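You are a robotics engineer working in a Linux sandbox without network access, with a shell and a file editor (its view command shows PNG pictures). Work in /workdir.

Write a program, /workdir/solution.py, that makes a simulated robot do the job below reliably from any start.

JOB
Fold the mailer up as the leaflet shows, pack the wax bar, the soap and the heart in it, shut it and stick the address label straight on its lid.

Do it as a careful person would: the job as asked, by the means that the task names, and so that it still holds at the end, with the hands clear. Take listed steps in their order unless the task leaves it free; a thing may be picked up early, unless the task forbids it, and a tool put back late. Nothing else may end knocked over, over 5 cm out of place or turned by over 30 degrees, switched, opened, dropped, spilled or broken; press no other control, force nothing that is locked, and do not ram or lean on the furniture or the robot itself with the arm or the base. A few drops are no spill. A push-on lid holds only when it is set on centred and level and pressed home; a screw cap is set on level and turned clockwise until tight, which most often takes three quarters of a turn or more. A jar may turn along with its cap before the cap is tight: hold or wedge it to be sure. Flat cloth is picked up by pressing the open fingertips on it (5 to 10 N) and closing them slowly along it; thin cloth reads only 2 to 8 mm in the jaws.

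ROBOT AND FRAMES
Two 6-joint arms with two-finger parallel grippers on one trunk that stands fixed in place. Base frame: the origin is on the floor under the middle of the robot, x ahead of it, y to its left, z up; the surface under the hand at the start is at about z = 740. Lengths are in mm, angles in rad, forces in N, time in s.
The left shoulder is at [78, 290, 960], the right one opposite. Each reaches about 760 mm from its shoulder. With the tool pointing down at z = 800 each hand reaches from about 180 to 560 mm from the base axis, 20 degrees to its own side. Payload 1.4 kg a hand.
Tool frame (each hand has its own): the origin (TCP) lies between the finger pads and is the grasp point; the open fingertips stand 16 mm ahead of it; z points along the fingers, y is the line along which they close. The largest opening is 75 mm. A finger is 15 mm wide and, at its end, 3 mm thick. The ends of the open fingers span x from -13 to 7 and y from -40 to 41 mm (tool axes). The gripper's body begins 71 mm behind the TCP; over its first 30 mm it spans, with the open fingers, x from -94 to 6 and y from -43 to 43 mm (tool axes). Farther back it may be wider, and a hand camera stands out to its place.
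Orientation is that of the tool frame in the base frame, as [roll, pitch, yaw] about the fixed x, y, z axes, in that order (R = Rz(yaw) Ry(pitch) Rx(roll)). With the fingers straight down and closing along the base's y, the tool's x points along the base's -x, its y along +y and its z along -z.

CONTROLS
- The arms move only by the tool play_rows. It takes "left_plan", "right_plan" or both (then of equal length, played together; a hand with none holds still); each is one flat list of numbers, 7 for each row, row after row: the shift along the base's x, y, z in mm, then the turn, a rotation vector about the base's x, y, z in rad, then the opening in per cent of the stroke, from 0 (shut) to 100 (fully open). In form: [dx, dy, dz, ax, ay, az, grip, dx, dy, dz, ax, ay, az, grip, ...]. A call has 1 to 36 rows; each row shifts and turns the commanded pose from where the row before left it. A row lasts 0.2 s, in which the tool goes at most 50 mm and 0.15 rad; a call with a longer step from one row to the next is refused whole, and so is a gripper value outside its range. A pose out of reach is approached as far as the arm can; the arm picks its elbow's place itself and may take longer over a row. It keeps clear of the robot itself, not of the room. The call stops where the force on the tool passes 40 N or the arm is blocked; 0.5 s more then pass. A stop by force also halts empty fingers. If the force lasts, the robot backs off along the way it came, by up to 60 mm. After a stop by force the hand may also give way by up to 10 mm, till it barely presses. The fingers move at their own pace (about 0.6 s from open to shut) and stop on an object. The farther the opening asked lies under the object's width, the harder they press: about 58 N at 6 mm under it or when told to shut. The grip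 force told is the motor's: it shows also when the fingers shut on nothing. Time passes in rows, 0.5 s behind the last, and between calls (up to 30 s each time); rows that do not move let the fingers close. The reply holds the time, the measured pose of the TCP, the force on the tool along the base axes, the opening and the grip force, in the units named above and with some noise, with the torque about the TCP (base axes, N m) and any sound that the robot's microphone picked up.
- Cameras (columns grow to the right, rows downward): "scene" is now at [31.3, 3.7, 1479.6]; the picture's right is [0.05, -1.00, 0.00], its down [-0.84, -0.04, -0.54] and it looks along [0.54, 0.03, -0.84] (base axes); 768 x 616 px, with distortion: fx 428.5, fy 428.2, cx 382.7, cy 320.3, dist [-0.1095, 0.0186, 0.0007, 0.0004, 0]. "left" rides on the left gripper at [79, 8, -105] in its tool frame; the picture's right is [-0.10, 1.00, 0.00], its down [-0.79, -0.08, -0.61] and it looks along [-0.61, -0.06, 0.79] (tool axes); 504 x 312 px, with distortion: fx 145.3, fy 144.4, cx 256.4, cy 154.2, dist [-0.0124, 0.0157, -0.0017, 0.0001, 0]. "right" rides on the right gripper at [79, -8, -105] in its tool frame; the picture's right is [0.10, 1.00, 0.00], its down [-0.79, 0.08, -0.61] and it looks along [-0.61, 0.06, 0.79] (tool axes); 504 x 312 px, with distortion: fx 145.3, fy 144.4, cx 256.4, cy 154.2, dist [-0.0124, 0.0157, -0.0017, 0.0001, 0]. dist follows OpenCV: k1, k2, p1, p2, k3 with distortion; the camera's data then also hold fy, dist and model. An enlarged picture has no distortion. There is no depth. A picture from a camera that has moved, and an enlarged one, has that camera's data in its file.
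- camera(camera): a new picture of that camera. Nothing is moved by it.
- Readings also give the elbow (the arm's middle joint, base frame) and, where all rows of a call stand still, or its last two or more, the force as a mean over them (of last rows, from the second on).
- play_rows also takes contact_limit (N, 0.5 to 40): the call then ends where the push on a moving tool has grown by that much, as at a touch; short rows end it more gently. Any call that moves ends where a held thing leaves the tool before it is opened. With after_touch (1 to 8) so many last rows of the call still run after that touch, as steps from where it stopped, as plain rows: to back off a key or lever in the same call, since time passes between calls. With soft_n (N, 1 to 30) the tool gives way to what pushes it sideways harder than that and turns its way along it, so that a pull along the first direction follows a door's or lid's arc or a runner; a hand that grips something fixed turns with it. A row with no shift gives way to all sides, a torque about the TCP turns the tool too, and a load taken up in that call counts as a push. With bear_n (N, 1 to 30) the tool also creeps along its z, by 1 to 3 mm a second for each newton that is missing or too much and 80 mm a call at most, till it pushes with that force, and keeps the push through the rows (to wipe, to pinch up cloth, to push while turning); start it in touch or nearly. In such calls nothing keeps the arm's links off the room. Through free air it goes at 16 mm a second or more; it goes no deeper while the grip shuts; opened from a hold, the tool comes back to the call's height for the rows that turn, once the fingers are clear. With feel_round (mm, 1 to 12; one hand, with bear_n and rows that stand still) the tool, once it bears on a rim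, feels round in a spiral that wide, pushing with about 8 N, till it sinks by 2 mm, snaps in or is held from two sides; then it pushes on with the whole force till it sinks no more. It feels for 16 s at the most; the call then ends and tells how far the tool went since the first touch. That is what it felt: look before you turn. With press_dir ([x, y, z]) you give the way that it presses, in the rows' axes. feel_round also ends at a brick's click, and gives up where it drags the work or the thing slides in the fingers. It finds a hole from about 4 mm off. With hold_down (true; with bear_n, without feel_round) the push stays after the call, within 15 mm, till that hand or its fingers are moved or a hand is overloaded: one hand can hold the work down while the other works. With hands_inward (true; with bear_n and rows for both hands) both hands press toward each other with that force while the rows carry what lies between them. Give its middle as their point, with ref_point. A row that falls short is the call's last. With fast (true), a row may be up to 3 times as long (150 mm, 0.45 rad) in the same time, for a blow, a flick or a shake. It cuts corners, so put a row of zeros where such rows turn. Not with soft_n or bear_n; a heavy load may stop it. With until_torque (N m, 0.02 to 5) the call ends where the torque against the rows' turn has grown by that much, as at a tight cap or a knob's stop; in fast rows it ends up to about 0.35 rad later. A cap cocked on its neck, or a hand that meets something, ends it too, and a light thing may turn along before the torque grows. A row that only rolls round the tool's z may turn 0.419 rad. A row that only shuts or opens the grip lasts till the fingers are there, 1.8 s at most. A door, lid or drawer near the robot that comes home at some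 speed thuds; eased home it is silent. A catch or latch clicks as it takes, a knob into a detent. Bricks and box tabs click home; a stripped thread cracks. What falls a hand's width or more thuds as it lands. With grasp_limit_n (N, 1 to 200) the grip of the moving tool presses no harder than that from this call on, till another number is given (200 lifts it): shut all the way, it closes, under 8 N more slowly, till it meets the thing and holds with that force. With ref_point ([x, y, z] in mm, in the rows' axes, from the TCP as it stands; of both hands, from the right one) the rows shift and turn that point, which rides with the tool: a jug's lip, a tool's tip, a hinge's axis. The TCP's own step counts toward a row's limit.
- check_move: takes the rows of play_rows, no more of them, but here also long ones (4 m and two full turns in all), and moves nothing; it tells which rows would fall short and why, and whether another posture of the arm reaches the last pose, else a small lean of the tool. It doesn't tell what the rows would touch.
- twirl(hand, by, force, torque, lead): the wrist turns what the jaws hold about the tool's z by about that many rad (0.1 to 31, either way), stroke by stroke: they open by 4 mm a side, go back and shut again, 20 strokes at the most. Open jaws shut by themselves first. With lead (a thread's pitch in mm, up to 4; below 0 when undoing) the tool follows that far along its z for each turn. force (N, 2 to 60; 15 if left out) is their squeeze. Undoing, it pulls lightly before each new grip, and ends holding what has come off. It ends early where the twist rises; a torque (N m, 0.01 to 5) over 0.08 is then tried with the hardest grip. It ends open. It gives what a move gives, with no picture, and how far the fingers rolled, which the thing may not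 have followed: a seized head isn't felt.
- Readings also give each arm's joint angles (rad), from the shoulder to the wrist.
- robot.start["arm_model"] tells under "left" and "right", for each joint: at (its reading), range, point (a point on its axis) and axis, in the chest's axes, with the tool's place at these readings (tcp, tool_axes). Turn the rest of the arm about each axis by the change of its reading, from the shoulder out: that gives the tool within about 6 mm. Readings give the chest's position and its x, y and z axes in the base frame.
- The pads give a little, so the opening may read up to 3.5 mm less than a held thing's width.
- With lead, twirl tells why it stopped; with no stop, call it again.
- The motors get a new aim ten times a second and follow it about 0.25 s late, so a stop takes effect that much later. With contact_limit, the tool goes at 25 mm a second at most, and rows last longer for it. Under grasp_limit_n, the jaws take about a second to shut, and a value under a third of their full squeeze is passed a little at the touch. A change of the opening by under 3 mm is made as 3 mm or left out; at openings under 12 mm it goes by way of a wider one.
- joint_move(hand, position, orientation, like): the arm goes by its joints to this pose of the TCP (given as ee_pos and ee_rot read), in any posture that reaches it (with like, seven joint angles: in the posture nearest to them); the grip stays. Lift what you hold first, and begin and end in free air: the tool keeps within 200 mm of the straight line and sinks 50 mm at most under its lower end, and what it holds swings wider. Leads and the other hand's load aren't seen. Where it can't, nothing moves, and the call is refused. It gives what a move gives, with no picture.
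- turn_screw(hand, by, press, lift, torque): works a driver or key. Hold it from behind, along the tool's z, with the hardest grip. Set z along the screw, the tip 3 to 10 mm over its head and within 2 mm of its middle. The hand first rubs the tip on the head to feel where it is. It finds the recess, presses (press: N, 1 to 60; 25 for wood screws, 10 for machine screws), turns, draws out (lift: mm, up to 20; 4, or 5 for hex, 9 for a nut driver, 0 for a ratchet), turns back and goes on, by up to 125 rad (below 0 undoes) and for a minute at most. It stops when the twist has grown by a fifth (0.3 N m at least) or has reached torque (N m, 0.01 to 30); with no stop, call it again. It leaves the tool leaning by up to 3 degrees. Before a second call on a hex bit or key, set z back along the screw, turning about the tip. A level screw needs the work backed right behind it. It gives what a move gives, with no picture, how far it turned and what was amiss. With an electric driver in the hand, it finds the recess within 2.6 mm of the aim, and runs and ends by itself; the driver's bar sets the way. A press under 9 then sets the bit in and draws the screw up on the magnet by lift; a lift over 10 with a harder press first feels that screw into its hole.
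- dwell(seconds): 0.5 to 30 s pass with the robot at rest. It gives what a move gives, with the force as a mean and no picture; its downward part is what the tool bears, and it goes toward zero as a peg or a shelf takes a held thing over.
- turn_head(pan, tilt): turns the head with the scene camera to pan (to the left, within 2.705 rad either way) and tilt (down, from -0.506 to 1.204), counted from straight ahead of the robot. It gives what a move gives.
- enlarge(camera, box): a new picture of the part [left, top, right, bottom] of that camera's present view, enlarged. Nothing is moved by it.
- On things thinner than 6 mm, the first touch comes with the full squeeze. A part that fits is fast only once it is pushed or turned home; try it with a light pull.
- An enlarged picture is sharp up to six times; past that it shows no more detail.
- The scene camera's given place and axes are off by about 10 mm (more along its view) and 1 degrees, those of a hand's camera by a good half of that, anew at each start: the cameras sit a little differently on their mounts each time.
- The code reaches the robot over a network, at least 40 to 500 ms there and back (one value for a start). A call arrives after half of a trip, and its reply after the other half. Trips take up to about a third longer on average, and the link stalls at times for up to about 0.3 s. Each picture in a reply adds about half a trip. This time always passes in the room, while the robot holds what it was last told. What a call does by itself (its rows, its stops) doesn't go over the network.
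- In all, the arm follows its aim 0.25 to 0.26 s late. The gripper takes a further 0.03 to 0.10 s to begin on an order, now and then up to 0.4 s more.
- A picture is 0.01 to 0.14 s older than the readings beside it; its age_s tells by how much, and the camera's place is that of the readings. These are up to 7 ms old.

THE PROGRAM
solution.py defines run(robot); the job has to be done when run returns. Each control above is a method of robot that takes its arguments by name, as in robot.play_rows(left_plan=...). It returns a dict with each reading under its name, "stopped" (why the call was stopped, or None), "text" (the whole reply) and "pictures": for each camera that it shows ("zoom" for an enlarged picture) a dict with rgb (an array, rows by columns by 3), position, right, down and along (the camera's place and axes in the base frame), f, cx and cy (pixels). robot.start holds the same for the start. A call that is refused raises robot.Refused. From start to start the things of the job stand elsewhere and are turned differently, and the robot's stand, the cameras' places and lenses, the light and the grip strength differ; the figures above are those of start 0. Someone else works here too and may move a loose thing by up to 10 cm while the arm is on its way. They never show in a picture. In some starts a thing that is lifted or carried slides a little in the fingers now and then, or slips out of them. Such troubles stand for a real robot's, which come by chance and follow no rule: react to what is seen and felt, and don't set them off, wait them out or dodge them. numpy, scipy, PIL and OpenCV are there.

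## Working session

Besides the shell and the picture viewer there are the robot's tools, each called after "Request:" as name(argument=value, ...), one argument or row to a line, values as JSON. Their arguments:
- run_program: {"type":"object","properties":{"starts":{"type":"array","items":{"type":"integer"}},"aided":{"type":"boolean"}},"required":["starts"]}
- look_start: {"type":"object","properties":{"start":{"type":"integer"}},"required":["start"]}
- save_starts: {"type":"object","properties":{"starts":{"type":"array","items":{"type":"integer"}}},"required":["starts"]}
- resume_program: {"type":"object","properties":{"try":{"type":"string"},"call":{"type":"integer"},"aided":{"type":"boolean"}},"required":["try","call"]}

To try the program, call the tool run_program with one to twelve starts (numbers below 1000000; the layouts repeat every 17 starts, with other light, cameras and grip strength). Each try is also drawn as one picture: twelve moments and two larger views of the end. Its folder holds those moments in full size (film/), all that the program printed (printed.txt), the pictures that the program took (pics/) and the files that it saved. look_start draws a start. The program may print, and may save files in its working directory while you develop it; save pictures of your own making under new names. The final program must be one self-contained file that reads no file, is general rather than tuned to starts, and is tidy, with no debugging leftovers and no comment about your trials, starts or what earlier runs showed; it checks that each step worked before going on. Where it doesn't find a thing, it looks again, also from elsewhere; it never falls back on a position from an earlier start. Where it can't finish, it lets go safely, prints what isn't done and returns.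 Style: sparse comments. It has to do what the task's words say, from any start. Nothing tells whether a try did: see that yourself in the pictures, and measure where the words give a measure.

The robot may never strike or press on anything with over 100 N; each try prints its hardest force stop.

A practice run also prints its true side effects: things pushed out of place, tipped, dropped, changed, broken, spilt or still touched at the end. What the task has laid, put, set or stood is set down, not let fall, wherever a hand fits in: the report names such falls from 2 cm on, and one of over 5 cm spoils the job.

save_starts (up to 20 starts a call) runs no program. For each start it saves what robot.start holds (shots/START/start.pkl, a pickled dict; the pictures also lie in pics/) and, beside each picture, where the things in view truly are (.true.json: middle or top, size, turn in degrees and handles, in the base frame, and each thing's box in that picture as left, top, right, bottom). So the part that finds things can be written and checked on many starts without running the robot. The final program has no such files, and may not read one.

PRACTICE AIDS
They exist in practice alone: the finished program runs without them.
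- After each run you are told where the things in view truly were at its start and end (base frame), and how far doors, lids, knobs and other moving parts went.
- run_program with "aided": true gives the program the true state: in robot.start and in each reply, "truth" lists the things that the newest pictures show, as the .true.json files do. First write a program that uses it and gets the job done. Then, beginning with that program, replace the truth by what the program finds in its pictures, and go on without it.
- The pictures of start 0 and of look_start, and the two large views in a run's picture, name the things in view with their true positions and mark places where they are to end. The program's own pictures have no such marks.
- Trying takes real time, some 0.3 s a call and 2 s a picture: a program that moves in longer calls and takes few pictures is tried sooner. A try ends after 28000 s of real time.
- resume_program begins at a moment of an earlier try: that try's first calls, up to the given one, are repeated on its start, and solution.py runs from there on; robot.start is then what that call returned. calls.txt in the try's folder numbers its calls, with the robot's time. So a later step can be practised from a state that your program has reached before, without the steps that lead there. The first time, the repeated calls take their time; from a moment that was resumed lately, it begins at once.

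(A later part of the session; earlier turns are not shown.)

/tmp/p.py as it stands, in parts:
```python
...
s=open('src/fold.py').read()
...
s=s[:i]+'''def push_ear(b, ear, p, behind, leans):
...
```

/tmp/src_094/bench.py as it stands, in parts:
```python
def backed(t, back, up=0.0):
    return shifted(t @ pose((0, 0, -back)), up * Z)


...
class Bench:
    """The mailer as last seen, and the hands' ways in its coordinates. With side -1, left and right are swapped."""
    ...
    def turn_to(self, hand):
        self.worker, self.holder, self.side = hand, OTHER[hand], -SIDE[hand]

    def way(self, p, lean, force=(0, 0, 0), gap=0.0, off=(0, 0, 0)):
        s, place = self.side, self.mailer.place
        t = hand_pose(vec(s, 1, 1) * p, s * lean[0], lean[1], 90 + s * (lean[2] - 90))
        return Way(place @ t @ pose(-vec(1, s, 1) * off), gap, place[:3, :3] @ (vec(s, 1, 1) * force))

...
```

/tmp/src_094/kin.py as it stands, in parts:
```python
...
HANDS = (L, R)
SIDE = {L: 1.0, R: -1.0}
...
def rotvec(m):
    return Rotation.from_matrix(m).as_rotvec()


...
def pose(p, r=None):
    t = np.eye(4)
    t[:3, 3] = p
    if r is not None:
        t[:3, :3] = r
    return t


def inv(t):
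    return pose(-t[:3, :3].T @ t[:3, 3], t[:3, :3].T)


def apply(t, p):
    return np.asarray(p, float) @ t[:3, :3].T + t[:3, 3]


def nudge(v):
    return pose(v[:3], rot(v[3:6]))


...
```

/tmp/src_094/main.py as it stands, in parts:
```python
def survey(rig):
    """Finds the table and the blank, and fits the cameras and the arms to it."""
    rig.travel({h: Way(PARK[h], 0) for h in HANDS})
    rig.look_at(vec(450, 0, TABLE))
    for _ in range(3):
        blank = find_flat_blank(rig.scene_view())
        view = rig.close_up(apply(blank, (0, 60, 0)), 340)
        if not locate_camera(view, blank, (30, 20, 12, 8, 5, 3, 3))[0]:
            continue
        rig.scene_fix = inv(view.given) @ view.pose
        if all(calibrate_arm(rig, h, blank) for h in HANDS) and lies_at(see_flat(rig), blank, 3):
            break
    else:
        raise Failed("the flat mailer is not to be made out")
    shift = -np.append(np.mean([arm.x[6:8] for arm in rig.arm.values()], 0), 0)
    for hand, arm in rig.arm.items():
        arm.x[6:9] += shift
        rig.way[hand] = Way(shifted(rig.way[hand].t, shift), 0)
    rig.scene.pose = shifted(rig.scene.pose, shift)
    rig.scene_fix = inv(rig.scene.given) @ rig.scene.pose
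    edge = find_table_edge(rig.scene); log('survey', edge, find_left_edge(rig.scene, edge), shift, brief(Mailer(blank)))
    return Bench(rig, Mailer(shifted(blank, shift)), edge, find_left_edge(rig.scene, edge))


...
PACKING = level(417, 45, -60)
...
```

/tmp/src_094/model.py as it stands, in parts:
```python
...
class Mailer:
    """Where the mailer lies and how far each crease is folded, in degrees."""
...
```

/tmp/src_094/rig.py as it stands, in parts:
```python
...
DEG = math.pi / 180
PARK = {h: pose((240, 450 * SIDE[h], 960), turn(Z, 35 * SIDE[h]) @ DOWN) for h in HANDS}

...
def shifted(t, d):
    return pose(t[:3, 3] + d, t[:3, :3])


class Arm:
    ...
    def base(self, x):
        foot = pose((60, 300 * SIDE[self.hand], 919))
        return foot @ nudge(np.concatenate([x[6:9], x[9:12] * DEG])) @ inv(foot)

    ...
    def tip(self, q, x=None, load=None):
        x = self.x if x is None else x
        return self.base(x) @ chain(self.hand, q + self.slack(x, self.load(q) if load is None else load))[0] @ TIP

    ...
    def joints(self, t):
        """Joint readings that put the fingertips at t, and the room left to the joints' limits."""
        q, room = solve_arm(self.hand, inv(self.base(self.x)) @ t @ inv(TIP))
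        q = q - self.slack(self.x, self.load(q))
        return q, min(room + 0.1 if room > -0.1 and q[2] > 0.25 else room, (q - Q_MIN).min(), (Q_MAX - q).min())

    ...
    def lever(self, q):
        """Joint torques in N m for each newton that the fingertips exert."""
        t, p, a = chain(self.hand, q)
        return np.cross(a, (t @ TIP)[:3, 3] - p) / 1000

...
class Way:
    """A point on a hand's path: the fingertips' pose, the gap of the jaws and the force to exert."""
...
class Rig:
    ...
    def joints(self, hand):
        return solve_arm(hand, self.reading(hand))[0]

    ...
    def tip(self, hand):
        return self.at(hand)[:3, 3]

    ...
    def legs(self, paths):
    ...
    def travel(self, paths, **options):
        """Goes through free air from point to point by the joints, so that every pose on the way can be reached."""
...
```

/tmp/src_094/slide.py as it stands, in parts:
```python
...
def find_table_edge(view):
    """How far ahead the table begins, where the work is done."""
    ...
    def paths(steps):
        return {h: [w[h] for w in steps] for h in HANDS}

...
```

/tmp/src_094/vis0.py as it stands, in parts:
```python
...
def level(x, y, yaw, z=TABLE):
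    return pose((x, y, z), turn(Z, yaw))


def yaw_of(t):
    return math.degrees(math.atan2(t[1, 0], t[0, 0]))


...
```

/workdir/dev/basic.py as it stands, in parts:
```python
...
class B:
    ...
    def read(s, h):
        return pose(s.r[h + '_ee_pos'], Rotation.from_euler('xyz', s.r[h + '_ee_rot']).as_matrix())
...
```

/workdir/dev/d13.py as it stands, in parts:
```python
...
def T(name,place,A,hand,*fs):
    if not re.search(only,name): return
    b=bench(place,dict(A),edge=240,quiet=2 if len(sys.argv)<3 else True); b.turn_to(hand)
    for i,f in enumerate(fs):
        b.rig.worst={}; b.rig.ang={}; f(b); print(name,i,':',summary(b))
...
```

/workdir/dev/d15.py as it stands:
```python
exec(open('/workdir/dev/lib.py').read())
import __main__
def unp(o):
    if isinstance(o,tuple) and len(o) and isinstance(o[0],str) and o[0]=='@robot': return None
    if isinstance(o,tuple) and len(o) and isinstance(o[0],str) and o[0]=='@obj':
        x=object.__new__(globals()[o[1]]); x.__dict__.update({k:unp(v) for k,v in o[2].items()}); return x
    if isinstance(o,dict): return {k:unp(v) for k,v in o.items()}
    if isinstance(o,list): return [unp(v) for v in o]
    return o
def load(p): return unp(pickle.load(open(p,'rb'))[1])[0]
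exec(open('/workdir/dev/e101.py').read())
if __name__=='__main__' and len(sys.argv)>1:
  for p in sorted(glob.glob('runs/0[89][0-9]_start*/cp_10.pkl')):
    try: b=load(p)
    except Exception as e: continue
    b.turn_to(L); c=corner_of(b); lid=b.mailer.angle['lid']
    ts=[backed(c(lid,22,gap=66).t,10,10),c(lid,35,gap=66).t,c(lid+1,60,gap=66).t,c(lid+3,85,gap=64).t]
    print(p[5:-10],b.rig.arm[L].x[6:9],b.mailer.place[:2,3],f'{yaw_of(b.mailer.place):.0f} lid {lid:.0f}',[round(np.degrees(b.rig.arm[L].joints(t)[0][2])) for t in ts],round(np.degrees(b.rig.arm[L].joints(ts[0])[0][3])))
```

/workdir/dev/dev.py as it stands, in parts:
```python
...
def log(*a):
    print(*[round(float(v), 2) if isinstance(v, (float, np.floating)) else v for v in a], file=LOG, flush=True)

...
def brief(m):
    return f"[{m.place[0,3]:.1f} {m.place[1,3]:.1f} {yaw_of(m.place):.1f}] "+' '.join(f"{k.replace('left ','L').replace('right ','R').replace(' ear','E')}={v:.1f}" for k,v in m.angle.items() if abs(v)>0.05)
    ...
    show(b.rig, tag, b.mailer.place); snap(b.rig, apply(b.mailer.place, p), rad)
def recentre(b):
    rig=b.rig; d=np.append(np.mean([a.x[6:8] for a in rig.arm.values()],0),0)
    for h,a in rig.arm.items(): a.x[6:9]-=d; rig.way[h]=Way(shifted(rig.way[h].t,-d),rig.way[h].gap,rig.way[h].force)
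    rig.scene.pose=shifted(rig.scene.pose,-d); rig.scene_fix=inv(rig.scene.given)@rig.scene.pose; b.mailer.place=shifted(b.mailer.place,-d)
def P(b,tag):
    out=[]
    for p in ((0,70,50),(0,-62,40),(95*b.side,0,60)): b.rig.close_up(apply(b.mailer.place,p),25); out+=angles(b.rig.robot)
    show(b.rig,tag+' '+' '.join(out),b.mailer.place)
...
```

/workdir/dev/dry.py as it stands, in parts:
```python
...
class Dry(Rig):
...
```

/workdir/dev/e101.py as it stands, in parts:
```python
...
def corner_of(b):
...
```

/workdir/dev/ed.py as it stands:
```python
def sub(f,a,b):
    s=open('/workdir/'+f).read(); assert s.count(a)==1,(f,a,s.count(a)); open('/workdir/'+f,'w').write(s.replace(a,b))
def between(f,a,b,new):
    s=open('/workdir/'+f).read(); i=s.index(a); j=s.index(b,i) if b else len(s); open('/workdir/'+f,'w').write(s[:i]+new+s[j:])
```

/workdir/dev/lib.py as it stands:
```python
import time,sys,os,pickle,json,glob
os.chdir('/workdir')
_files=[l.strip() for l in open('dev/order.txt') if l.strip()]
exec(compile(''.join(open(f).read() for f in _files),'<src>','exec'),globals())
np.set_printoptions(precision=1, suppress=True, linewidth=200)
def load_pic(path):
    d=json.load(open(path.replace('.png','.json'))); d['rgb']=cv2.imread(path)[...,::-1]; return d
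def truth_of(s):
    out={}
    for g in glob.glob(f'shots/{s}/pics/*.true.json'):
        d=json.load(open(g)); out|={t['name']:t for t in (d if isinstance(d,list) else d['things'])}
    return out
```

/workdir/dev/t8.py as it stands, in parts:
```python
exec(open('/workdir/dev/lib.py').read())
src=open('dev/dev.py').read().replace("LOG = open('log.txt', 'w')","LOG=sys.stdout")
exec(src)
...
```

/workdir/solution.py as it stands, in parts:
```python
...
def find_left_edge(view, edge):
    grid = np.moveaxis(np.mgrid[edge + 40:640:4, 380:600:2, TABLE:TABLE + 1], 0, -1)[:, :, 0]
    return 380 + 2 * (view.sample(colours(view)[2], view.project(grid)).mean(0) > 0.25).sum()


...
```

```bash
cd /workdir; cat > /tmp/t.py <<'EOF'
exec(open('/workdir/dev/d15.py').read())
for p in ['096_start134','096_start151','096_start168','094_start66','085_start80','096_start135','094_start119','094_start122']:
    b=load(f'runs/{p}/cp_survey.pkl')
    print(p,b.edge,b.mailer.place[:2,3],round(yaw_of(b.mailer.place),1))
    for h in HANDS: x=b.rig.arm[h].x; print('   ',h[0],x[:6],x[6:9],x[9:12],x[12:15],x[15:18],x[18:],len(b.rig.arm[h].shots))
EOF
python3 /tmp/t.py; cat src/calib.py | head -120
```

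```text
096_start134 287.8 [482.  -72.5] -33.0
    l [-1.3 -0.4 -0.1 -4.6 -1.7 -3. ] [-33.8  -0.5   0.3] [ 0.3 -0.7  1.3] [-2.2 -5.7  3.9] [-0.   0.4 -0.6] [ 0.1 -0.   0.4  0.7] 8
    r [1.5 0.3 0.3 5.4 1.5 0.7] [33.8  0.5 -5.8] [ 0.8 -1.3  1.5] [ -1.7  -3.1 -10.2] [-1.   0.5  0.1] [ 0.1 -0.1  0.5  1. ] 9
096_start151 285.4 [478.1 -92.5] -36.0
    l [-0.1 -0.6  0.1 -4.7 -1.7 -2.7] [-18.9  -0.3  -0.8] [ 0.3 -0.3  0.1] [-5.5  0.3 -7.8] [-0.2  0.5 -0.5] [ 0.1 -0.1  0.5  0.6] 6
    r [ 0.   0.7 -0.1  5.4  1.3  1. ] [18.9  0.3 -5.8] [ 0.6 -1.3  0. ] [-6.  10.1  0.9] [-0.1  0.4  0.3] [ 0.  -0.   0.4  0.9] 9
096_start168 279.4 [476.7 -92.9] -36.0
    l [ 0.1 -1.   0.7 -4.9 -1.7 -2.1] [-16.8  -0.1  -1.9] [ 0.4 -0.5 -0.1] [ 2.1  3.1 -7.8] [-0.3 -0.3 -0.3] [ 0.  -0.   0.4  1.1] 5
    r [-0.   0.2 -0.1  5.4  1.3  0.7] [16.8  0.1 -5.8] [ 0.4 -1.  -0. ] [ -5.4  -3.6 -14.3] [ 0.2  0.4 -0.2] [ 0.  -0.   0.5  0.7] 9
094_start66 285.4 [477.6 -93.7] -36.0
    l [ 0.1 -0.8  0.3 -4.4 -1.8 -2.8] [-18.    0.6  -1.7] [ 0.4 -0.5 -0.1] [-2.9 -0.4  6.2] [-0.1  0.8 -0.3] [ 0.1 -0.1  0.4  1.1] 6
    r [-0.   0.5  0.3  5.4  1.3  0.3] [18.  -0.6 -6.9] [ 0.6 -1.3 -0. ] [ 5.7  0.  -3.6] [-0.   0.3  0.2] [ 0.1 -0.1  0.4  0.9] 9
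085_start80 282.4 [422.  60.] -117.0
    l [ 0.3 -0.8 -0.2 -2.3 -2.7  0.7] [-8.   1.9 -1.6] [ 0.1 -0.4 -0.3] [-3.  -4.  -1.6] [-0.   0.9 -0.5] [ 0.1 -0.   0.6  1. ] 8
    r [-0.4 -0.8  0.8  4.2  1.6  1.4] [ 8.  -1.9 -6.9] [ 0.2 -0.9 -0.4] [4.3 3.3 0.5] [ 0.  -0.1 -0. ] [ 0.1 -0.   0.3  1. ] 8
096_start135 186.39999999999998 [ 420.9 -244.1] 30.0
    l [ 1.  -0.3  0.9  4.2  2.2 -3.5] [13.7 -3.4 -7.2] [-0.1 -1.6 -1. ] [ 0.3 -7.3 -2.4] [-0.2  0.2 -0.8] [ 0.1 -0.1  0.4  1.2] 8
    r [-0.7 -0.8  0.2  1.6 -0.2  2. ] [-13.7   3.4  -3.9] [ 0.2 -0.4 -0.7] [-3.   1.3 -5.1] [0.2 0.5 0.2] [ 0.1 -0.   0.4  0.7] 9
094_start119 233.79999999999998 [ 472.  -130.1] -12.0
    l [0.8 0.5 0.7 1.8 0.1 0.8] [14.4 -0.4 -1.6] [-0.  -1.4 -0.8] [-6.9 -7.7  2.4] [-1.   0.5 -1.1] [ 0.  -0.1  0.4  0.9] 8
    r [-0.7 -0.4 -0.4 -0.2  1.   1.6] [-14.4   0.4  -3. ] [-0.1 -0.5 -0.7] [-4.4 -2.   4.4] [-0.8 -0.2 -0.3] [0.  0.  0.5 0.5] 9
094_start122 190.0 [429.7 -86.7] -135.0
    l [ 0.   0.1  0.6  0.5 -1.  -4.2] [ 2.9 -0.5 -3.2] [-0.4 -1.4 -0. ] [ 3.  -0.  -6.8] [-0.3  0.2 -0.3] [ 0.1 -0.1  0.6  1. ] 8
    r [-0.3  0.1  0.9 -0.7 -0.7  0.5] [-2.9  0.5 -0.2] [-0.3 -1.1 -0.3] [-5.7 -1.7  0.9] [-0.3  0.5 -0.2] [ 0.  -0.1  0.4  0.3] 9


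def fingertip_ray(view):
    """Direction to the end of the shut fingers, a dark blunt cone in an enlarged picture of their own camera."""
    y, x = np.mgrid[-70:71, -50:51] * 870 / view.f[0]
    depth = np.minimum(y, (9.5 + 0.39 * y - np.abs(x)) / 1.07)
    edge = -depth * np.exp(-depth ** 2 / 18) * (y < 60)
    edge = (edge - np.abs(edge) * edge.sum() / np.abs(edge).sum()) * 2 / np.abs(edge).sum()
    contrast = cv2.filter2D(np.log(view.rgb.max(2) + 10.0), -1, edge)
    v, u = np.unravel_index(contrast.argmax(), contrast.shape)
    return (vec(u, v) - view.c) / view.f if contrast.max() > 0.7 else None


SURVEY = ((-20, 40, 190, 0, 25, 0), (-90, 110, 130, 40, 0, 30), (-110, 40, 120, 10, 10, -70),
          (40, 110, 120, 30, 15, -110), (90, 0, 120, -20, 35, -40), (-20, -90, 120, 15, 20, 10),
          (-100, -30, 110, 0, 0, 50), (0, 90, 110, 25, 30, 60), (10, 20, 100, 0, 25, -10))


def survey_poses(hand, middle):
    s = SIDE[hand]
    for dx, dy, z, lean_x, lean_y, spin in SURVEY:
        yield pose(middle + vec(dx, dy * s, z), turn(X, -lean_x * s) @ turn(Y, -lean_y) @ turn(Z, spin * s) @ DOWN)


def drop_strays(arm):
    """Fits the arm without the pictures that the others don't bear out. Gives the errors of the rest."""
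    def fit(shots):
        arm.shots, arm.x = list(shots), arm.EXPECTED.copy()
        return [arm.fit() for _ in range(3)][-1]

    errors = fit(arm.shots)
    while errors.max() > 3.3 and len(errors) > 5:
        errors = fit(min(itertools.combinations(arm.shots, len(errors) - 1), key=lambda shots: fit(shots).sum()))
    return errors


def calibrate_arm(rig, hand, blank):
    """Fits the arm's true kinematics to what its camera sees of the flat blank. Tells whether they fit."""
    arm = rig.arm[hand]
    arm.shots = []
    middle = apply(blank, (0, 50, 0))
    middle[:2] = np.clip(middle[:2], (390, -60), (470, 60))
    for t in survey_poses(hand, middle):
        if arm.joints(t)[1] < 0.03:
            continue
        rig.travel({hand: Way(t, 0)})
        view, q = rig.hand_view(hand), rig.joints(hand)
        if not arm.shots:
            view.pose = blank @ inv(find_flat_blank(view)) @ view.pose
        fitting, miss = locate_camera(view, blank, (25, 18, 12, 8, 5, 3, 2)[2 * (len(arm.shots) > 2):])
        if fitting < 70 or miss > 0.22:
            continue
        arm.shots.append((q, arm.load(q), view.pose))
        if arm.tip_ray is None:
            arm.tip_ray = fingertip_ray(rig.hand_view(hand, [216, 120, 300, 172]))
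        arm.fit()
        rig.way[hand] = Way(arm.tip(rig.aim[hand]), 0)
    fits = len(arm.shots) > 3 and np.median(drop_strays(arm)) < 5
    log('calibrated', hand, len(arm.shots), arm.x[18:] * 10, arm.tip_ray is not None)
    rig.way[hand] = Way(arm.tip(rig.aim[hand]), 0)
    rig.travel({hand: [shifted(rig.way[hand].t, (0, 0, 80)), PARK[hand]]})
    return fits
```

```bash
cd /workdir; cat > dev/d16.py <<'EOF'
import re,sys
# dry run with the calibration of a real start: python3 dev/d16.py regex run extra_shift
only_,run_,extra_=sys.argv[1],sys.argv[2],float(sys.argv[3]); sys.argv=sys.argv[:2]
src=open('/workdir/dev/d13.py').read()
head,tail=src.split("def T(",1)
exec(head)
exec(open('/workdir/dev/d15.py').read().split('import __main__')[1].split('exec(open')[0])
ref=load(f'runs/{run_}/cp_survey.pkl')
_init=Dry.__init__
def init(s):
    _init(s)
    for h in HANDS: s.arm[h].x=ref.rig.arm[h].x.copy(); s.arm[h].x[6]+=extra_*SIDE[h]
Dry.__init__=init
Q3=[]
def move(s,paths,step=30,joint=False,**kw):
    ps={h:p if isinstance(p,list) else [p] for h,p in paths.items() if p is not None}
    for here,there in s.legs(ps):
        for h,w in there.items():
            q,room=s.arm[h].joints(w.t); qc=q+s.arm[h].lever(q)@w.force/s.GAIN
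            if np.degrees(min(q[2],qc[2]))<45 or room<0.04: Q3.append(f"\n    {h[0].upper()}{'J' if joint else ''}{np.round(apply(inv(s.b.mailer.place),w.t[:3,3])).astype(int)} q={np.degrees(q).round()} room {room:.2f}")
    s.way|=there
    return True
Dry.move=move
def summary(b):
    out=' '.join(Q3[:4]); Q3.clear(); return out
exec("def T("+tail)
EOF
python3 dev/d16.py . 096_start134 0 2>&1 | grep -v ': $' | cut -c1-200; echo ======; python3 dev/d16.py . 096_start135 15 2>&1 | grep -v ': $' | cut -c1-200;  echo ======; python3 dev/d16.py . 094_start119 15 2>&1 | grep -v ': $' | cut -c1-200
```

```text
    LJ[-224  165  255] q=[ -6.  57.  33.  75.  27. -21.] room 0.17 
    LJ[-154  106   56] q=[  2.  74.  44.  71.  33. -10.] room 0.27
    LJ[-15  86 227] q=[ 16.  56.  25.  90.  56. -34.] room -0.04 
    L[-10  75 205] q=[ 18.  49.  44.  78.  57. -32.] room 0.18
======
    RJ[138 130 157] q=[ 8. 63. 43. 53. 31.  0.] room 0.27
    RJ[ 73  67 245] q=[ 25.  63.  14.  78.  45. -57.] room -0.14 
    R[ 50  66 211] q=[ 27.  66.  14.  72.  46. -54.] room -0.05 
    R[ 50  66 211] q=[ 27.  66.  14.  72.  46. -54.] room -0.05 
    R[ 50  66 211] q=[ 27.  66.  14.  72.  46. -54.] room -0.05
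======
    RJ[137 130 157] q=[ 8. 63. 43. 55. 30.  1.] room 0.26
    RJ[ 73  67 245] q=[ 25.  63.  14.  79.  43. -57.] room -0.15 
    R[ 50  66 211] q=[ 27.  66.  14.  74.  44. -54.] room -0.06 
    R[ 50  66 211] q=[ 27.  66.  14.  74.  44. -54.] room -0.06 
    R[ 50  66 211] q=[ 27.  66.  14.  74.  44. -54.] room -0.06
```

```bash
cd /workdir; grep -n 'arm.fit\|\.shots\|scene_fix\|def nudge\|def level\|def turn\|def rot\b\|def rot(\|def pose' -A0 src/*.py; sed -n 1,110p src/kin.py; grep -n 'def find_table_edge' -A32 src/*.py; cat dev/ed.py
```

```text
src/bench.py:34:    def turn_to(self, hand):
--
src/calib.py:28:        arm.shots, arm.x = list(shots), arm.EXPECTED.copy()
src/calib.py:29:        return [arm.fit() for _ in range(3)][-1]
--
src/calib.py:31:    errors = fit(arm.shots)
--
src/calib.py:33:        errors = fit(min(itertools.combinations(arm.shots, len(errors) - 1), key=lambda shots: fit(shots).sum()))
--
src/calib.py:40:    arm.shots = []
--
src/calib.py:48:        if not arm.shots:
--
src/calib.py:50:        fitting, miss = locate_camera(view, blank, (25, 18, 12, 8, 5, 3, 2)[2 * (len(arm.shots) > 2):])
--
src/calib.py:53:        arm.shots.append((q, arm.load(q), view.pose))
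--
src/calib.py:56:        arm.fit()
--
src/calib.py:58:    fits = len(arm.shots) > 3 and np.median(drop_strays(arm)) < 5
src/calib.py:59:    log('calibrated', hand, len(arm.shots), arm.x[18:] * 10, arm.tip_ray is not None)
--
src/kin.py:26:def rot(v):
--
src/kin.py:34:def turn(axis, deg):
--
src/kin.py:38:def pose(p, r=None):
--
src/kin.py:54:def nudge(v):
--
src/main.py:12:        rig.scene_fix = inv(view.given) @ view.pose
--
src/main.py:22:    rig.scene_fix = inv(rig.scene.given) @ rig.scene.pose
--
src/model.py:63:    def poses(self):
--
src/rig.py:42:        self.shots = []
--
src/rig.py:83:            for q, load, seen in self.shots:
--
src/rig.py:93:        return np.linalg.norm(fit.fun[22:22 + 6 * len(self.shots)].reshape(-1, 6), axis=1)
--
src/rig.py:122:        self.scene_fix = np.eye(4)
--
src/rig.py:250:        self.scene.pose = self.scene.given @ self.scene_fix
--
src/vis0.py:56:def level(x, y, yaw, z=TABLE):
import itertools
import math
import re

import cv2
import numpy as np
from scipy import ndimage, optimize, spatial
from scipy.spatial.transform import Rotation

L, R = "left", "right"
HANDS = (L, R)
SIDE = {L: 1.0, R: -1.0}
OTHER = {L: R, R: L}
X, Y, Z = np.eye(3)
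DOWN = np.diag([-1.0, 1.0, -1.0])


def vec(*a):
    return np.array(a, float)


def unit(v):
    return np.asarray(v, float) / np.linalg.norm(v)


def rot(v):
    return cv2.Rodrigues(np.asarray(v, float))[0]


def rotvec(m):
    return Rotation.from_matrix(m).as_rotvec()


def turn(axis, deg):
    return rot(np.asarray(axis, float) * math.radians(deg))


def pose(p, r=None):
    t = np.eye(4)
    t[:3, 3] = p
    if r is not None:
        t[:3, :3] = r
    return t


def inv(t):
    return pose(-t[:3, :3].T @ t[:3, 3], t[:3, :3].T)


def apply(t, p):
    return np.asarray(p, float) @ t[:3, :3].T + t[:3, 3]


def nudge(v):
    return pose(v[:3], rot(v[3:6]))


def wrap(deg):
    return (deg + 180.0) % 360.0 - 180.0


Q_REF = vec(0, 0, math.pi / 2, math.pi / 2, math.pi / 2, 0)
Q_MIN = vec(-2.583, -1.535, 0.035, -1.535, 0.035, -2.059)
Q_MAX = vec(3.019, 2.059, 3.054, 1.535, 3.106, 2.059)


def chain(hand, q):
    """Tool pose, joint points and joint axes for the six joint angles."""
    s = SIDE[hand]
    y = 300.0 * s
    points = vec((60, y, 919), (80, y, 960), (80, y, 1224), (325, y, 1284), (325, y, 1210), (325, y, 1174.7))
    axes = vec(-s * Z, Y, Y, Y, s * X, s * Z)
    t = np.eye(4)
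    for j in range(6):
        r = rot(axes[j] * (q[j] - Q_REF[j]))
        step = pose(points[j] - r @ points[j], r)
        points[j], axes[j] = apply(t, points[j]), t[:3, :3] @ axes[j]
        t = t @ step
    return t @ pose((281, y, 1043.7), DOWN), points, axes


def solve_arm(hand, t):
    """Joint angles for a tool pose, and the least distance to a joint limit (below 0: out of reach)."""
    s = SIDE[hand]
    w = apply(t, (-44, 0, -166.3)) - vec(60, 300 * s, 960)
    az = math.atan2(w[1], w[0])
    r = rot(-az * Z) @ t[:3, :3]
    side = math.asin(np.clip(r[1, 2], -1, 1))
    pitch = math.atan2(-r[0, 2], -r[2, 2])
    m = (rot(pitch * Y) @ rot(side * X)).T @ r @ DOWN
    roll = math.atan2(m[1, 0], m[0, 0])
    u = math.hypot(w[0], w[1]) - 20 + 74 * math.sin(pitch)
    v = w[2] + 74 * math.cos(pitch)
    a, b, d = 264.0, math.hypot(245, 60), math.hypot(u, v)
    c = (a * a + b * b - d * d) / (2 * a * b)
    inner = math.acos(np.clip(c, -1, 1))
    q2 = math.atan2(u, v) - math.asin(np.clip(b * math.sin(inner) / d, -1, 1))
    q3 = math.pi / 2 + math.pi / 2 + math.atan2(60, 245) - inner
    q4 = math.pi / 2 + pitch - q2 - (q3 - math.pi / 2)
    q = vec(-s * az, q2, q3, q4, math.pi / 2 + s * side, s * roll)
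    room = min((q - Q_MIN).min(), (Q_MAX - q).min(), (a + b - d) / 100)
    return q, room
src/slide.py:11:def find_table_edge(view):
src/slide.py-12-    """How far ahead the table begins, where the work is done."""
src/slide.py-13-    xs, ys = np.meshgrid(np.arange(100, 640, 2.0), np.arange(-400, 501, 10.0))
src/slide.py-14-    uv = view.project(np.stack([xs, ys, 0 * xs + TABLE], -1))
src/slide.py-15-    rgb, wood = view.sample(view.rgb, uv), view.sample(view.wood, uv) > 0.5
src/slide.py-16-    r, g, _ = np.median(rgb[wood & (xs > 340)], 0)
src/slide.py-17-    top = wood & (rgb[..., 1] > 0.68 * g) & (rgb[..., 1] > (g / r - 0.07) * rgb[..., 0])
src/slide.py-18-    step = ndimage.correlate1d(top.astype(float), np.repeat([-1.0, 1.0], 10), axis=1)
src/slide.py-19-
src/slide.py-20-    def fit(line):
src/slide.py-21-        columns = np.round((line[0] + line[1] * ys[:, 0] - 100) / 2).astype(int)
src/slide.py-22-        return step[np.arange(len(ys)), columns.clip(0)].sum()
src/slide.py-23-
src/slide.py-24-    x, slope = max(((x, k) for x in range(130, 380, 3) for k in np.arange(-0.2, 0.21, 0.02)), key=fit)
src/slide.py-25-    return x + 120 * abs(slope)
src/slide.py-26-
src/slide.py-27-
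src/slide.py-28-MIDDLE = pose((0, 48, 0))
src/slide.py-29-FOLLOW = 0.7
src/slide.py-30-
src/slide.py-31-
src/slide.py-32-def between(a, b, s):
src/slide.py-33-    """Part of the way from place a to place b, turning about the blank's middle."""
src/slide.py-34-    return blend(a @ MIDDLE, b @ MIDDLE, s) @ inv(MIDDLE)
src/slide.py-35-
src/slide.py-36-
src/slide.py-37-def off_card(points):
src/slide.py-38-    return np.min([p.beyond(points) for p in PANELS.values()], 0)
src/slide.py-39-
src/slide.py-40-
src/slide.py-41-def choose_fingers(rig, mailer, goal, edge):
src/slide.py-42-    """Two points on the flat blank by which the hands can take it to the goal, though they slip on it."""
src/slide.py-43-    grid = np.mgrid[-210:211:15, -105:286:15].reshape(2, -1).T
def sub(f,a,b):
    s=open('/workdir/'+f).read(); assert s.count(a)==1,(f,a,s.count(a)); open('/workdir/'+f,'w').write(s.replace(a,b))
def between(f,a,b,new):
    s=open('/workdir/'+f).read(); i=s.index(a); j=s.index(b,i) if b else len(s); open('/workdir/'+f,'w').write(s[:i]+new+s[j:])
```

```bash
cd /workdir; python3 - <<'EOF'
exec(open('dev/ed.py').read())
sub('src/main.py','''    shift = -np.append(np.mean([arm.x[6:8] for arm in rig.arm.values()], 0), 0)
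    for hand, arm in rig.arm.items():
        arm.x[6:9] += shift
        rig.way[hand] = Way(shifted(rig.way[hand].t, shift), 0)
    rig.scene.pose = shifted(rig.scene.pose, shift)
    rig.scene_fix = inv(rig.scene.given) @ rig.scene.pose
    edge = find_table_edge(rig.scene); log('survey', edge, find_left_edge(rig.scene, edge), shift, brief(Mailer(blank)))
    return Bench(rig, Mailer(shifted(blank, shift)), edge, find_left_edge(rig.scene, edge))
''','''    blank = recentre(rig) @ blank
    rig.travel({h: Way(PARK[h], 0) for h in HANDS})
    edge = find_table_edge(rig.scene); log('survey', edge, find_left_edge(rig.scene, edge), rig.arm[L].x[6:12], brief(Mailer(blank)))
    return Bench(rig, Mailer(blank), edge, find_left_edge(rig.scene, edge))
''')
open('src/calib.py','a').write('''

def recentre(rig):
    """Takes the scene camera's error out of the frame, so that the arms stand where they should. Gives the change."""
    x, y, yaw = np.mean([(*arm.x[6:8], arm.x[11] - SIDE[h] * arm.x[0]) for h, arm in rig.arm.items()], 0)
    change = pose((60, 0, 0)) @ inv(level(60 + x, y, yaw, 0))
    for hand, arm in rig.arm.items():
        base = inv(FOOT[hand]) @ change @ arm.base(arm.x) @ FOOT[hand]
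        arm.x[6:9], arm.x[9:12] = base[:3, 3], rotvec(base[:3, :3]) / DEG
        rig.way[hand] = Way(change @ rig.way[hand].t, 0)
    rig.scene.pose = change @ rig.scene.pose
    rig.scene_fix = inv(rig.scene.given) @ rig.scene.pose
    return change
''')
sub('src/rig.py','''        foot = pose((60, 300 * SIDE[self.hand], 919))
        return foot @ nudge(np.concatenate([x[6:9], x[9:12] * DEG])) @ inv(foot)''','''        return FOOT[self.hand] @ nudge(np.concatenate([x[6:9], x[9:12] * DEG])) @ inv(FOOT[self.hand])''')
sub('src/rig.py','''PARK = {h: pose(''','''FOOT = {h: pose((60, 300 * SIDE[h], 919)) for h in HANDS}
PARK = {h: pose(''')
between('dev/dev.py','def recentre(b):','def P(b,tag)','')
EOF
sed -n 50,60p src/vis0.py
cat > /tmp/t.py <<'EOF'
exec(open('/workdir/dev/d15.py').read())
rows=[]
for p in sorted(glob.glob('runs/0[89][0-9]_start*/cp_survey.pkl')):
    try: b=load(p)
    except Exception as e: continue
    st=int(p.split('start')[1].split('/')[0]); rig=b.rig
    def q3s():
        b.turn_to(L); b.mailer=Mailer(PACKING,{'back':89,'tuck':48,'lid':-1}); c=corner_of(b)
        a=np.degrees(rig.arm[L].joints(backed(c(-1,22,gap=66).t,10,10))[0][2])
        b.turn_to(R); b.mailer=Mailer(level(435,95,-90),{'back':89}); t=b.way((50,59,211),(50,0,0)).t
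        return round(a),[round(np.degrees(rig.arm[R].joints(x)[0][2])) for x in (backed(t,30,15),t)]
    blank=b.mailer.place; q=rig.joints(L); t0=rig.arm[L].tip(q); before=q3s(); x0=rig.arm[L].x[6]
    ch=recentre(rig); assert np.abs(ch@t0-rig.arm[L].tip(q)).max()<1e-6
    rows.append((st%17,st,f'yaw {yaw_of(blank):.1f} -> {yaw_of(ch@blank):.1f}  xL {x0:.0f} -> {rig.arm[L].x[6]:.0f}',(ch@blank)[:2,3],before,q3s()))
for r in sorted(rows,key=lambda r:r[:2]): print(*r)
EOF
python3 /tmp/t.py
```

```text
        return out.reshape(-1, *image.shape[2:])[:n].reshape(*uv.shape[:-1], *image.shape[2:])

    def inside(self, uv, margin=2):
        return ((uv >= margin) & (uv <= vec(self.w, self.h) - 1 - margin)).all(-1)


def level(x, y, yaw, z=TABLE):
    return pose((x, y, z), turn(Z, yaw))


def yaw_of(t):
0 51 yaw -9.0 -> -10.5  xL -3 -> 5 [ 475.5 -120.9] (53, [50, 56]) (58, [45, 52])
0 51 yaw -9.0 -> -10.5  xL -3 -> 5 [ 476.1 -121.3] (54, [50, 56]) (58, [45, 52])
0 68 yaw -12.0 -> -10.4  xL 13 -> 5 [ 474.9 -119.7] (60, [39, 46]) (56, [45, 51])
0 85 yaw -9.0 -> -10.4  xL -2 -> 5 [ 476.3 -119.9] (53, [49, 56]) (57, [45, 52])
0 102 yaw -9.0 -> -10.4  xL -2 -> 5 [ 475.7 -119.7] (53, [50, 56]) (57, [45, 52])
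0 119 yaw -12.0 -> -10.5  xL 14 -> 6 [ 475.3 -119.1] (61, [37, 46]) (57, [44, 51])
0 136 yaw -9.0 -> -10.4  xL -1 -> 6 [ 474.5 -119.4] (52, [49, 55]) (56, [44, 51])
1 52 yaw 147.0 -> 146.1  xL 3 -> 8 [436.7 -41.6] (53, [46, 52]) (55, [42, 49])
1 69 yaw 147.0 -> 146.1  xL 3 -> 8 [437.1 -41.6] (53, [46, 52]) (56, [43, 50])
1 86 yaw 147.0 -> 146.1  xL 4 -> 8 [436.9 -40.9] (53, [46, 52]) (55, [42, 49])
1 103 yaw 147.0 -> 146.0  xL 2 -> 8 [436.9 -42.1] (53, [46, 52]) (56, [42, 49])
1 103 yaw 147.0 -> 146.1  xL 3 -> 8 [437.6 -41.8] (54, [46, 52]) (56, [43, 50])
1 120 yaw 147.0 -> 146.0  xL 2 -> 7 [437.8 -42.3] (53, [46, 53]) (56, [43, 50])
1 137 yaw 147.0 -> 146.0  xL 3 -> 8 [436.6 -42. ] (53, [46, 52]) (56, [42, 49])
2 53 yaw -111.0 -> -111.2  xL 3 -> 4 [ 347.8 -153.3] (55, [47, 53]) (55, [46, 53])
2 70 yaw -111.0 -> -111.1  xL 3 -> 4 [ 347.7 -153.7] (55, [46, 53]) (56, [46, 53])
2 87 yaw -111.0 -> -111.0  xL 3 -> 3 [ 347.  -153.3] (55, [46, 52]) (55, [46, 52])
2 87 yaw -111.0 -> -111.2  xL 3 -> 4 [ 347.3 -153.1] (55, [46, 53]) (55, [46, 52])
2 87 yaw -111.0 -> -111.2  xL 4 -> 5 [ 346.3 -152.6] (55, [46, 52]) (55, [45, 52])
2 104 yaw -111.0 -> -111.2  xL 3 -> 4 [ 346.5 -153.5] (55, [46, 52]) (55, [45, 52])
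2 121 yaw -111.0 -> -111.1  xL 5 -> 5 [ 346.9 -152.6] (55, [46, 53]) (55, [46, 52])
2 138 yaw -111.0 -> -111.2  xL 3 -> 5 [ 347.6 -153.3] (55, [47, 53]) (56, [46, 52])
3 54 yaw -135.0 -> -134.6  xL 3 -> 1 [429.  -84.9] (55, [46, 52]) (54, [47, 53])
3 71 yaw -135.0 -> -134.6  xL 3 -> 1 [429.8 -84.6] (55, [46, 52]) (53, [47, 54])
3 88 yaw -135.0 -> -134.6  xL 2 -> 0 [429.6 -85. ] (55, [46, 52]) (54, [47, 54])
3 105 yaw -135.0 -> -134.6  xL 2 -> 0 [429.8 -85.2] (55, [46, 52]) (54, [47, 54])
3 122 yaw -135.0 -> -134.6  xL 3 -> 1 [430.2 -84.4] (55, [47, 53]) (54, [48, 54])
3 139 yaw -135.0 -> -134.6  xL 3 -> 1 [430.  -84.9] (55, [46, 52]) (54, [47, 53])
3 2043 yaw -135.0 -> -134.6  xL 3 -> 1 [429.9 -84.8] (55, [46, 53]) (54, [47, 54])
4 55 yaw -15.0 -> -14.5  xL -2 -> -5 [377.2 -64.2] (53, [49, 55]) (51, [50, 56])
4 72 yaw -15.0 -> -14.4  xL -1 -> -4 [375.8 -63.9] (53, [48, 54]) (51, [49, 56])
4 89 yaw -15.0 -> -14.4  xL -1 -> -4 [375.9 -63.9] (53, [48, 54]) (52, [49, 56])
4 106 yaw -15.0 -> -14.4  xL -1 -> -4 [376.6 -63.6] (53, [48, 54]) (52, [50, 56])
4 5002 yaw -15.0 -> -14.4  xL -2 -> -5 [376.  -64.3] (53, [48, 54]) (51, [50, 56])
5 22 yaw -132.0 -> -130.7  xL 10 -> 4 [ 475.1 -161.5] (58, [40, 48]) (54, [45, 52])
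5 56 yaw -132.0 -> -130.9  xL 11 -> 5 [ 476.9 -161.2] (58, [42, 49]) (55, [46, 53])
5 56 yaw -132.0 -> -130.8  xL 10 -> 4 [ 475.7 -162.1] (57, [40, 48]) (54, [45, 52])
5 56 yaw -132.0 -> -130.9  xL 9 -> 3 [ 477.  -162.4] (58, [41, 49]) (55, [46, 53])
5 73 yaw -132.0 -> -130.8  xL 9 -> 3 [ 476.4 -162. ] (58, [41, 48]) (54, [45, 52])
5 90 yaw -132.0 -> -130.7  xL 9 -> 3 [ 476.4 -162.1] (57, [41, 48]) (54, [46, 52])
5 107 yaw -132.0 -> -130.8  xL 9 -> 3 [ 475.4 -162.1] (57, [40, 48]) (54, [45, 52])
5 70011 yaw -132.0 -> -130.6  xL 9 -> 2 [ 475.3 -162. ] (57, [40, 48]) (53, [46, 53])
6 23 yaw -27.0 -> -27.8  xL 9 -> 13 [ 501.3 -165.3] (57, [41, 49]) (59, [38, 46])
6 57 yaw -27.0 -> -27.9  xL 8 -> 13 [ 503.5 -165.8] (59, [42, 50]) (61, [39, 47])
6 57 yaw -27.0 -> -27.9  xL 9 -> 14 [ 503.5 -165.4] (59, [42, 50]) (61, [39, 47])
6 57 yaw -27.0 -> -27.9  xL 9 -> 13 [ 503.5 -165.7] (59, [43, 50]) (61, [39, 47])
6 57 yaw -27.0 -> -27.8  xL 10 -> 14 [ 503.3 -164.6] (58, [42, 49]) (60, [38, 47])
6 74 yaw -27.0 -> -27.9  xL 9 -> 13 [ 501.3 -165. ] (56, [42, 49]) (59, [38, 46])
6 91 yaw -27.0 -> -27.9  xL 9 -> 14 [ 502.  -164.8] (56, [42, 49]) (59, [38, 46])
6 108 yaw -27.0 -> -27.8  xL 9 -> 13 [ 503.  -165.6] (57, [42, 49]) (59, [39, 47])
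6 1009 yaw -27.0 -> -27.9  xL 10 -> 14 [ 502.4 -164.7] (57, [42, 49]) (59, [38, 46])
7 58 yaw -84.0 -> -85.5  xL -5 -> 3 [ 335.7 -127.2] (48, [50, 56]) (53, [45, 52])
7 75 yaw -84.0 -> -85.6  xL -6 -> 2 [ 335.1 -127.4] (48, [50, 56]) (53, [45, 52])
7 75 yaw -84.0 -> -85.5  xL -6 -> 2 [ 335.  -127.4] (48, [50, 56]) (53, [45, 52])
7 109 yaw -87.0 -> -85.7  xL 9 -> 2 [ 335.7 -128.1] (57, [40, 48]) (53, [45, 52])
8 59 yaw 168.0 -> 169.0  xL 3 -> -2 [420.8 112.4] (54, [45, 52]) (52, [49, 55])
8 76 yaw 168.0 -> 169.2  xL 4 -> -2 [421.2 113.1] (55, [45, 52]) (52, [49, 55])
8 93 yaw 168.0 -> 169.0  xL 3 -> -2 [421.5 112.9] (55, [46, 52]) (52, [49, 55])
8 93 yaw 168.0 -> 169.0  xL 3 -> -2 [421.1 112.6] (55, [46, 52]) (52, [49, 55])
8 110 yaw 168.0 -> 169.0  xL 3 -> -2 [421.  112.7] (55, [46, 52]) (52, [49, 55])
9 26 yaw -78.0 -> -78.2  xL -8 -> -6 [386.4 -49.6] (48, [51, 57]) (49, [50, 57])
9 60 yaw -78.0 -> -78.2  xL -7 -> -6 [386.2 -49.3] (48, [51, 57]) (49, [50, 56])
9 77 yaw -78.0 -> -78.2  xL -7 -> -6 [385.9 -49.6] (48, [51, 57]) (49, [50, 56])
9 94 yaw -78.0 -> -78.2  xL -7 -> -6 [386.8 -49.4] (49, [51, 57]) (49, [50, 57])
9 111 yaw -78.0 -> -78.3  xL -8 -> -6 [385.9 -49.8] (48, [51, 57]) (49, [50, 56])
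10 61 yaw 39.0 -> 41.0  xL 5 -> -5 [ 464.3 -151.9] (57, [46, 52]) (51, [52, 58])
10 61 yaw 39.0 -> 41.0  xL 5 -> -5 [ 463.3 -152.1] (57, [45, 52]) (51, [52, 58])
10 78 yaw 42.0 -> 41.1  xL -11 -> -7 [ 463.5 -151.8] (47, [54, 60]) (51, [52, 58])
10 95 yaw 42.0 -> 41.2  xL -10 -> -6 [ 464.5 -151.5] (48, [55, 60]) (51, [52, 58])
10 95 yaw 42.0 -> 41.0  xL -12 -> -6 [ 463.3 -152.2] (48, [55, 60]) (51, [52, 58])
10 112 yaw 42.0 -> 41.0  xL -11 -> -6 [ 464.1 -151.7] (48, [55, 60]) (51, [52, 58])
11 62 yaw -45.0 -> -46.6  xL 5 -> 14 [ 438.1 -171.1] (55, [44, 51]) (60, [37, 45])
11 79 yaw -45.0 -> -46.6  xL 6 -> 15 [ 438.  -170.2] (55, [43, 50]) (59, [37, 45])
11 96 yaw -45.0 -> -46.4  xL 5 -> 13 [ 438.5 -171.1] (56, [43, 50]) (60, [37, 45])
11 113 yaw -45.0 -> -46.5  xL 6 -> 14 [ 438.4 -170.7] (55, [43, 50]) (60, [37, 45])
12 63 yaw -117.0 -> -116.2  xL -7 -> -12 [420.8  65.2] (49, [50, 56]) (46, [53, 58])
12 80 yaw -117.0 -> -116.2  xL -8 -> -12 [421.2  64.8] (49, [50, 56]) (47, [53, 58])
12 80 yaw -117.0 -> -116.1  xL -6 -> -11 [419.   65.1] (51, [49, 55]) (48, [52, 58])
12 80 yaw -117.0 -> -116.4  xL -7 -> -11 [420.3  64.6] (49, [50, 56]) (47, [52, 58])
12 80 yaw -117.0 -> -116.2  xL -7 -> -11 [420.8  64.9] (50, [50, 56]) (47, [52, 58])
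12 97 yaw -117.0 -> -116.3  xL -8 -> -11 [420.9  64.7] (49, [50, 56]) (47, [52, 58])
12 97 yaw -117.0 -> -116.3  xL -7 -> -11 [420.9  65.1] (49, [50, 56]) (47, [52, 58])
12 114 yaw -117.0 -> -116.2  xL -7 -> -11 [420.8  65. ] (49, [50, 56]) (47, [52, 58])
13 64 yaw -72.0 -> -71.1  xL 4 -> -1 [371.4 -92.5] (54, [44, 51]) (51, [48, 54])
13 81 yaw -69.0 -> -71.1  xL -11 -> -1 [371.5 -92.9] (45, [54, 60]) (51, [48, 54])
13 98 yaw -72.0 -> -71.1  xL 5 -> -0 [373.4 -92.3] (55, [45, 52]) (52, [48, 55])
13 115 yaw -72.0 -> -71.1  xL 3 -> -1 [372.7 -93.2] (54, [46, 52]) (52, [49, 55])
14 65 yaw 27.0 -> 25.7  xL -11 -> -4 [ 507.9 -175.8] (46, [54, 60]) (51, [51, 56])
14 82 yaw 27.0 -> 25.7  xL -11 -> -4 [ 507.4 -175.7] (46, [54, 59]) (51, [50, 56])
14 99 yaw 24.0 -> 25.8  xL 7 -> -3 [ 508.  -175.1] (56, [44, 51]) (51, [50, 56])
14 116 yaw 27.0 -> 25.9  xL -10 -> -4 [ 507.6 -174.9] (47, [53, 59]) (50, [50, 56])
15 66 yaw -36.0 -> -35.8  xL -16 -> -17 [477.3 -92.5] (43, [56, 62]) (43, [57, 62])
15 66 yaw -36.0 -> -35.8  xL -17 -> -18 [476.5 -92.2] (42, [56, 61]) (42, [56, 62])
15 66 yaw -36.0 -> -35.9  xL -18 -> -19 [478.  -93.2] (43, [57, 62]) (42, [57, 63])
15 66 yaw -36.0 -> -35.9  xL -17 -> -18 [478.5 -92.4] (43, [57, 62]) (42, [57, 63])
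15 66 yaw -36.0 -> -35.8  xL -18 -> -19 [477.5 -92.6] (43, [56, 62]) (43, [57, 62])
15 66 yaw -36.0 -> -35.9  xL -18 -> -19 [477.8 -92.7] (43, [57, 62]) (42, [57, 62])
15 100 yaw -36.0 -> -35.9  xL -19 -> -19 [477.7 -92.6] (42, [57, 62]) (41, [57, 63])
15 100 yaw -36.0 -> -35.9  xL -18 -> -19 [478.6 -92.6] (43, [57, 63]) (43, [57, 63])
15 117 yaw -36.0 -> -35.9  xL -19 -> -19 [479.2 -93.2] (43, [57, 63]) (43, [58, 63])
15 134 yaw -33.0 -> -35.8  xL -34 -> -19 [477.9 -93.2] (27, [64, 69]) (43, [57, 63])
15 151 yaw -36.0 -> -36.1  xL -19 -> -19 [478. -93.] (43, [57, 63]) (43, [57, 63])
15 168 yaw -36.0 -> -35.8  xL -17 -> -18 [476.9 -91.8] (43, [56, 62]) (42, [57, 62])
16 67 yaw 33.0 -> 32.0  xL -1 -> 4 [ 429.7 -232.8] (52, [49, 56]) (55, [46, 53])
16 84 yaw 30.0 -> 31.8  xL 15 -> 5 [ 428.8 -232.7] (59, [38, 46]) (55, [45, 52])
16 101 yaw 33.0 -> 31.9  xL -2 -> 4 [ 430.2 -233.2] (51, [50, 56]) (54, [46, 53])
16 101 yaw 33.0 -> 32.0  xL -2 -> 4 [ 430.3 -233. ] (52, [49, 56]) (55, [46, 53])
16 101 yaw 33.0 -> 31.9  xL -2 -> 4 [ 430. -233.] (51, [50, 56]) (55, [46, 53])
16 118 yaw 33.0 -> 31.9  xL -2 -> 4 [ 429.7 -233. ] (52, [50, 56]) (55, [46, 53])
16 135 yaw 30.0 -> 31.7  xL 14 -> 5 [ 428.1 -233.1] (59, [38, 46]) (54, [45, 52])
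```

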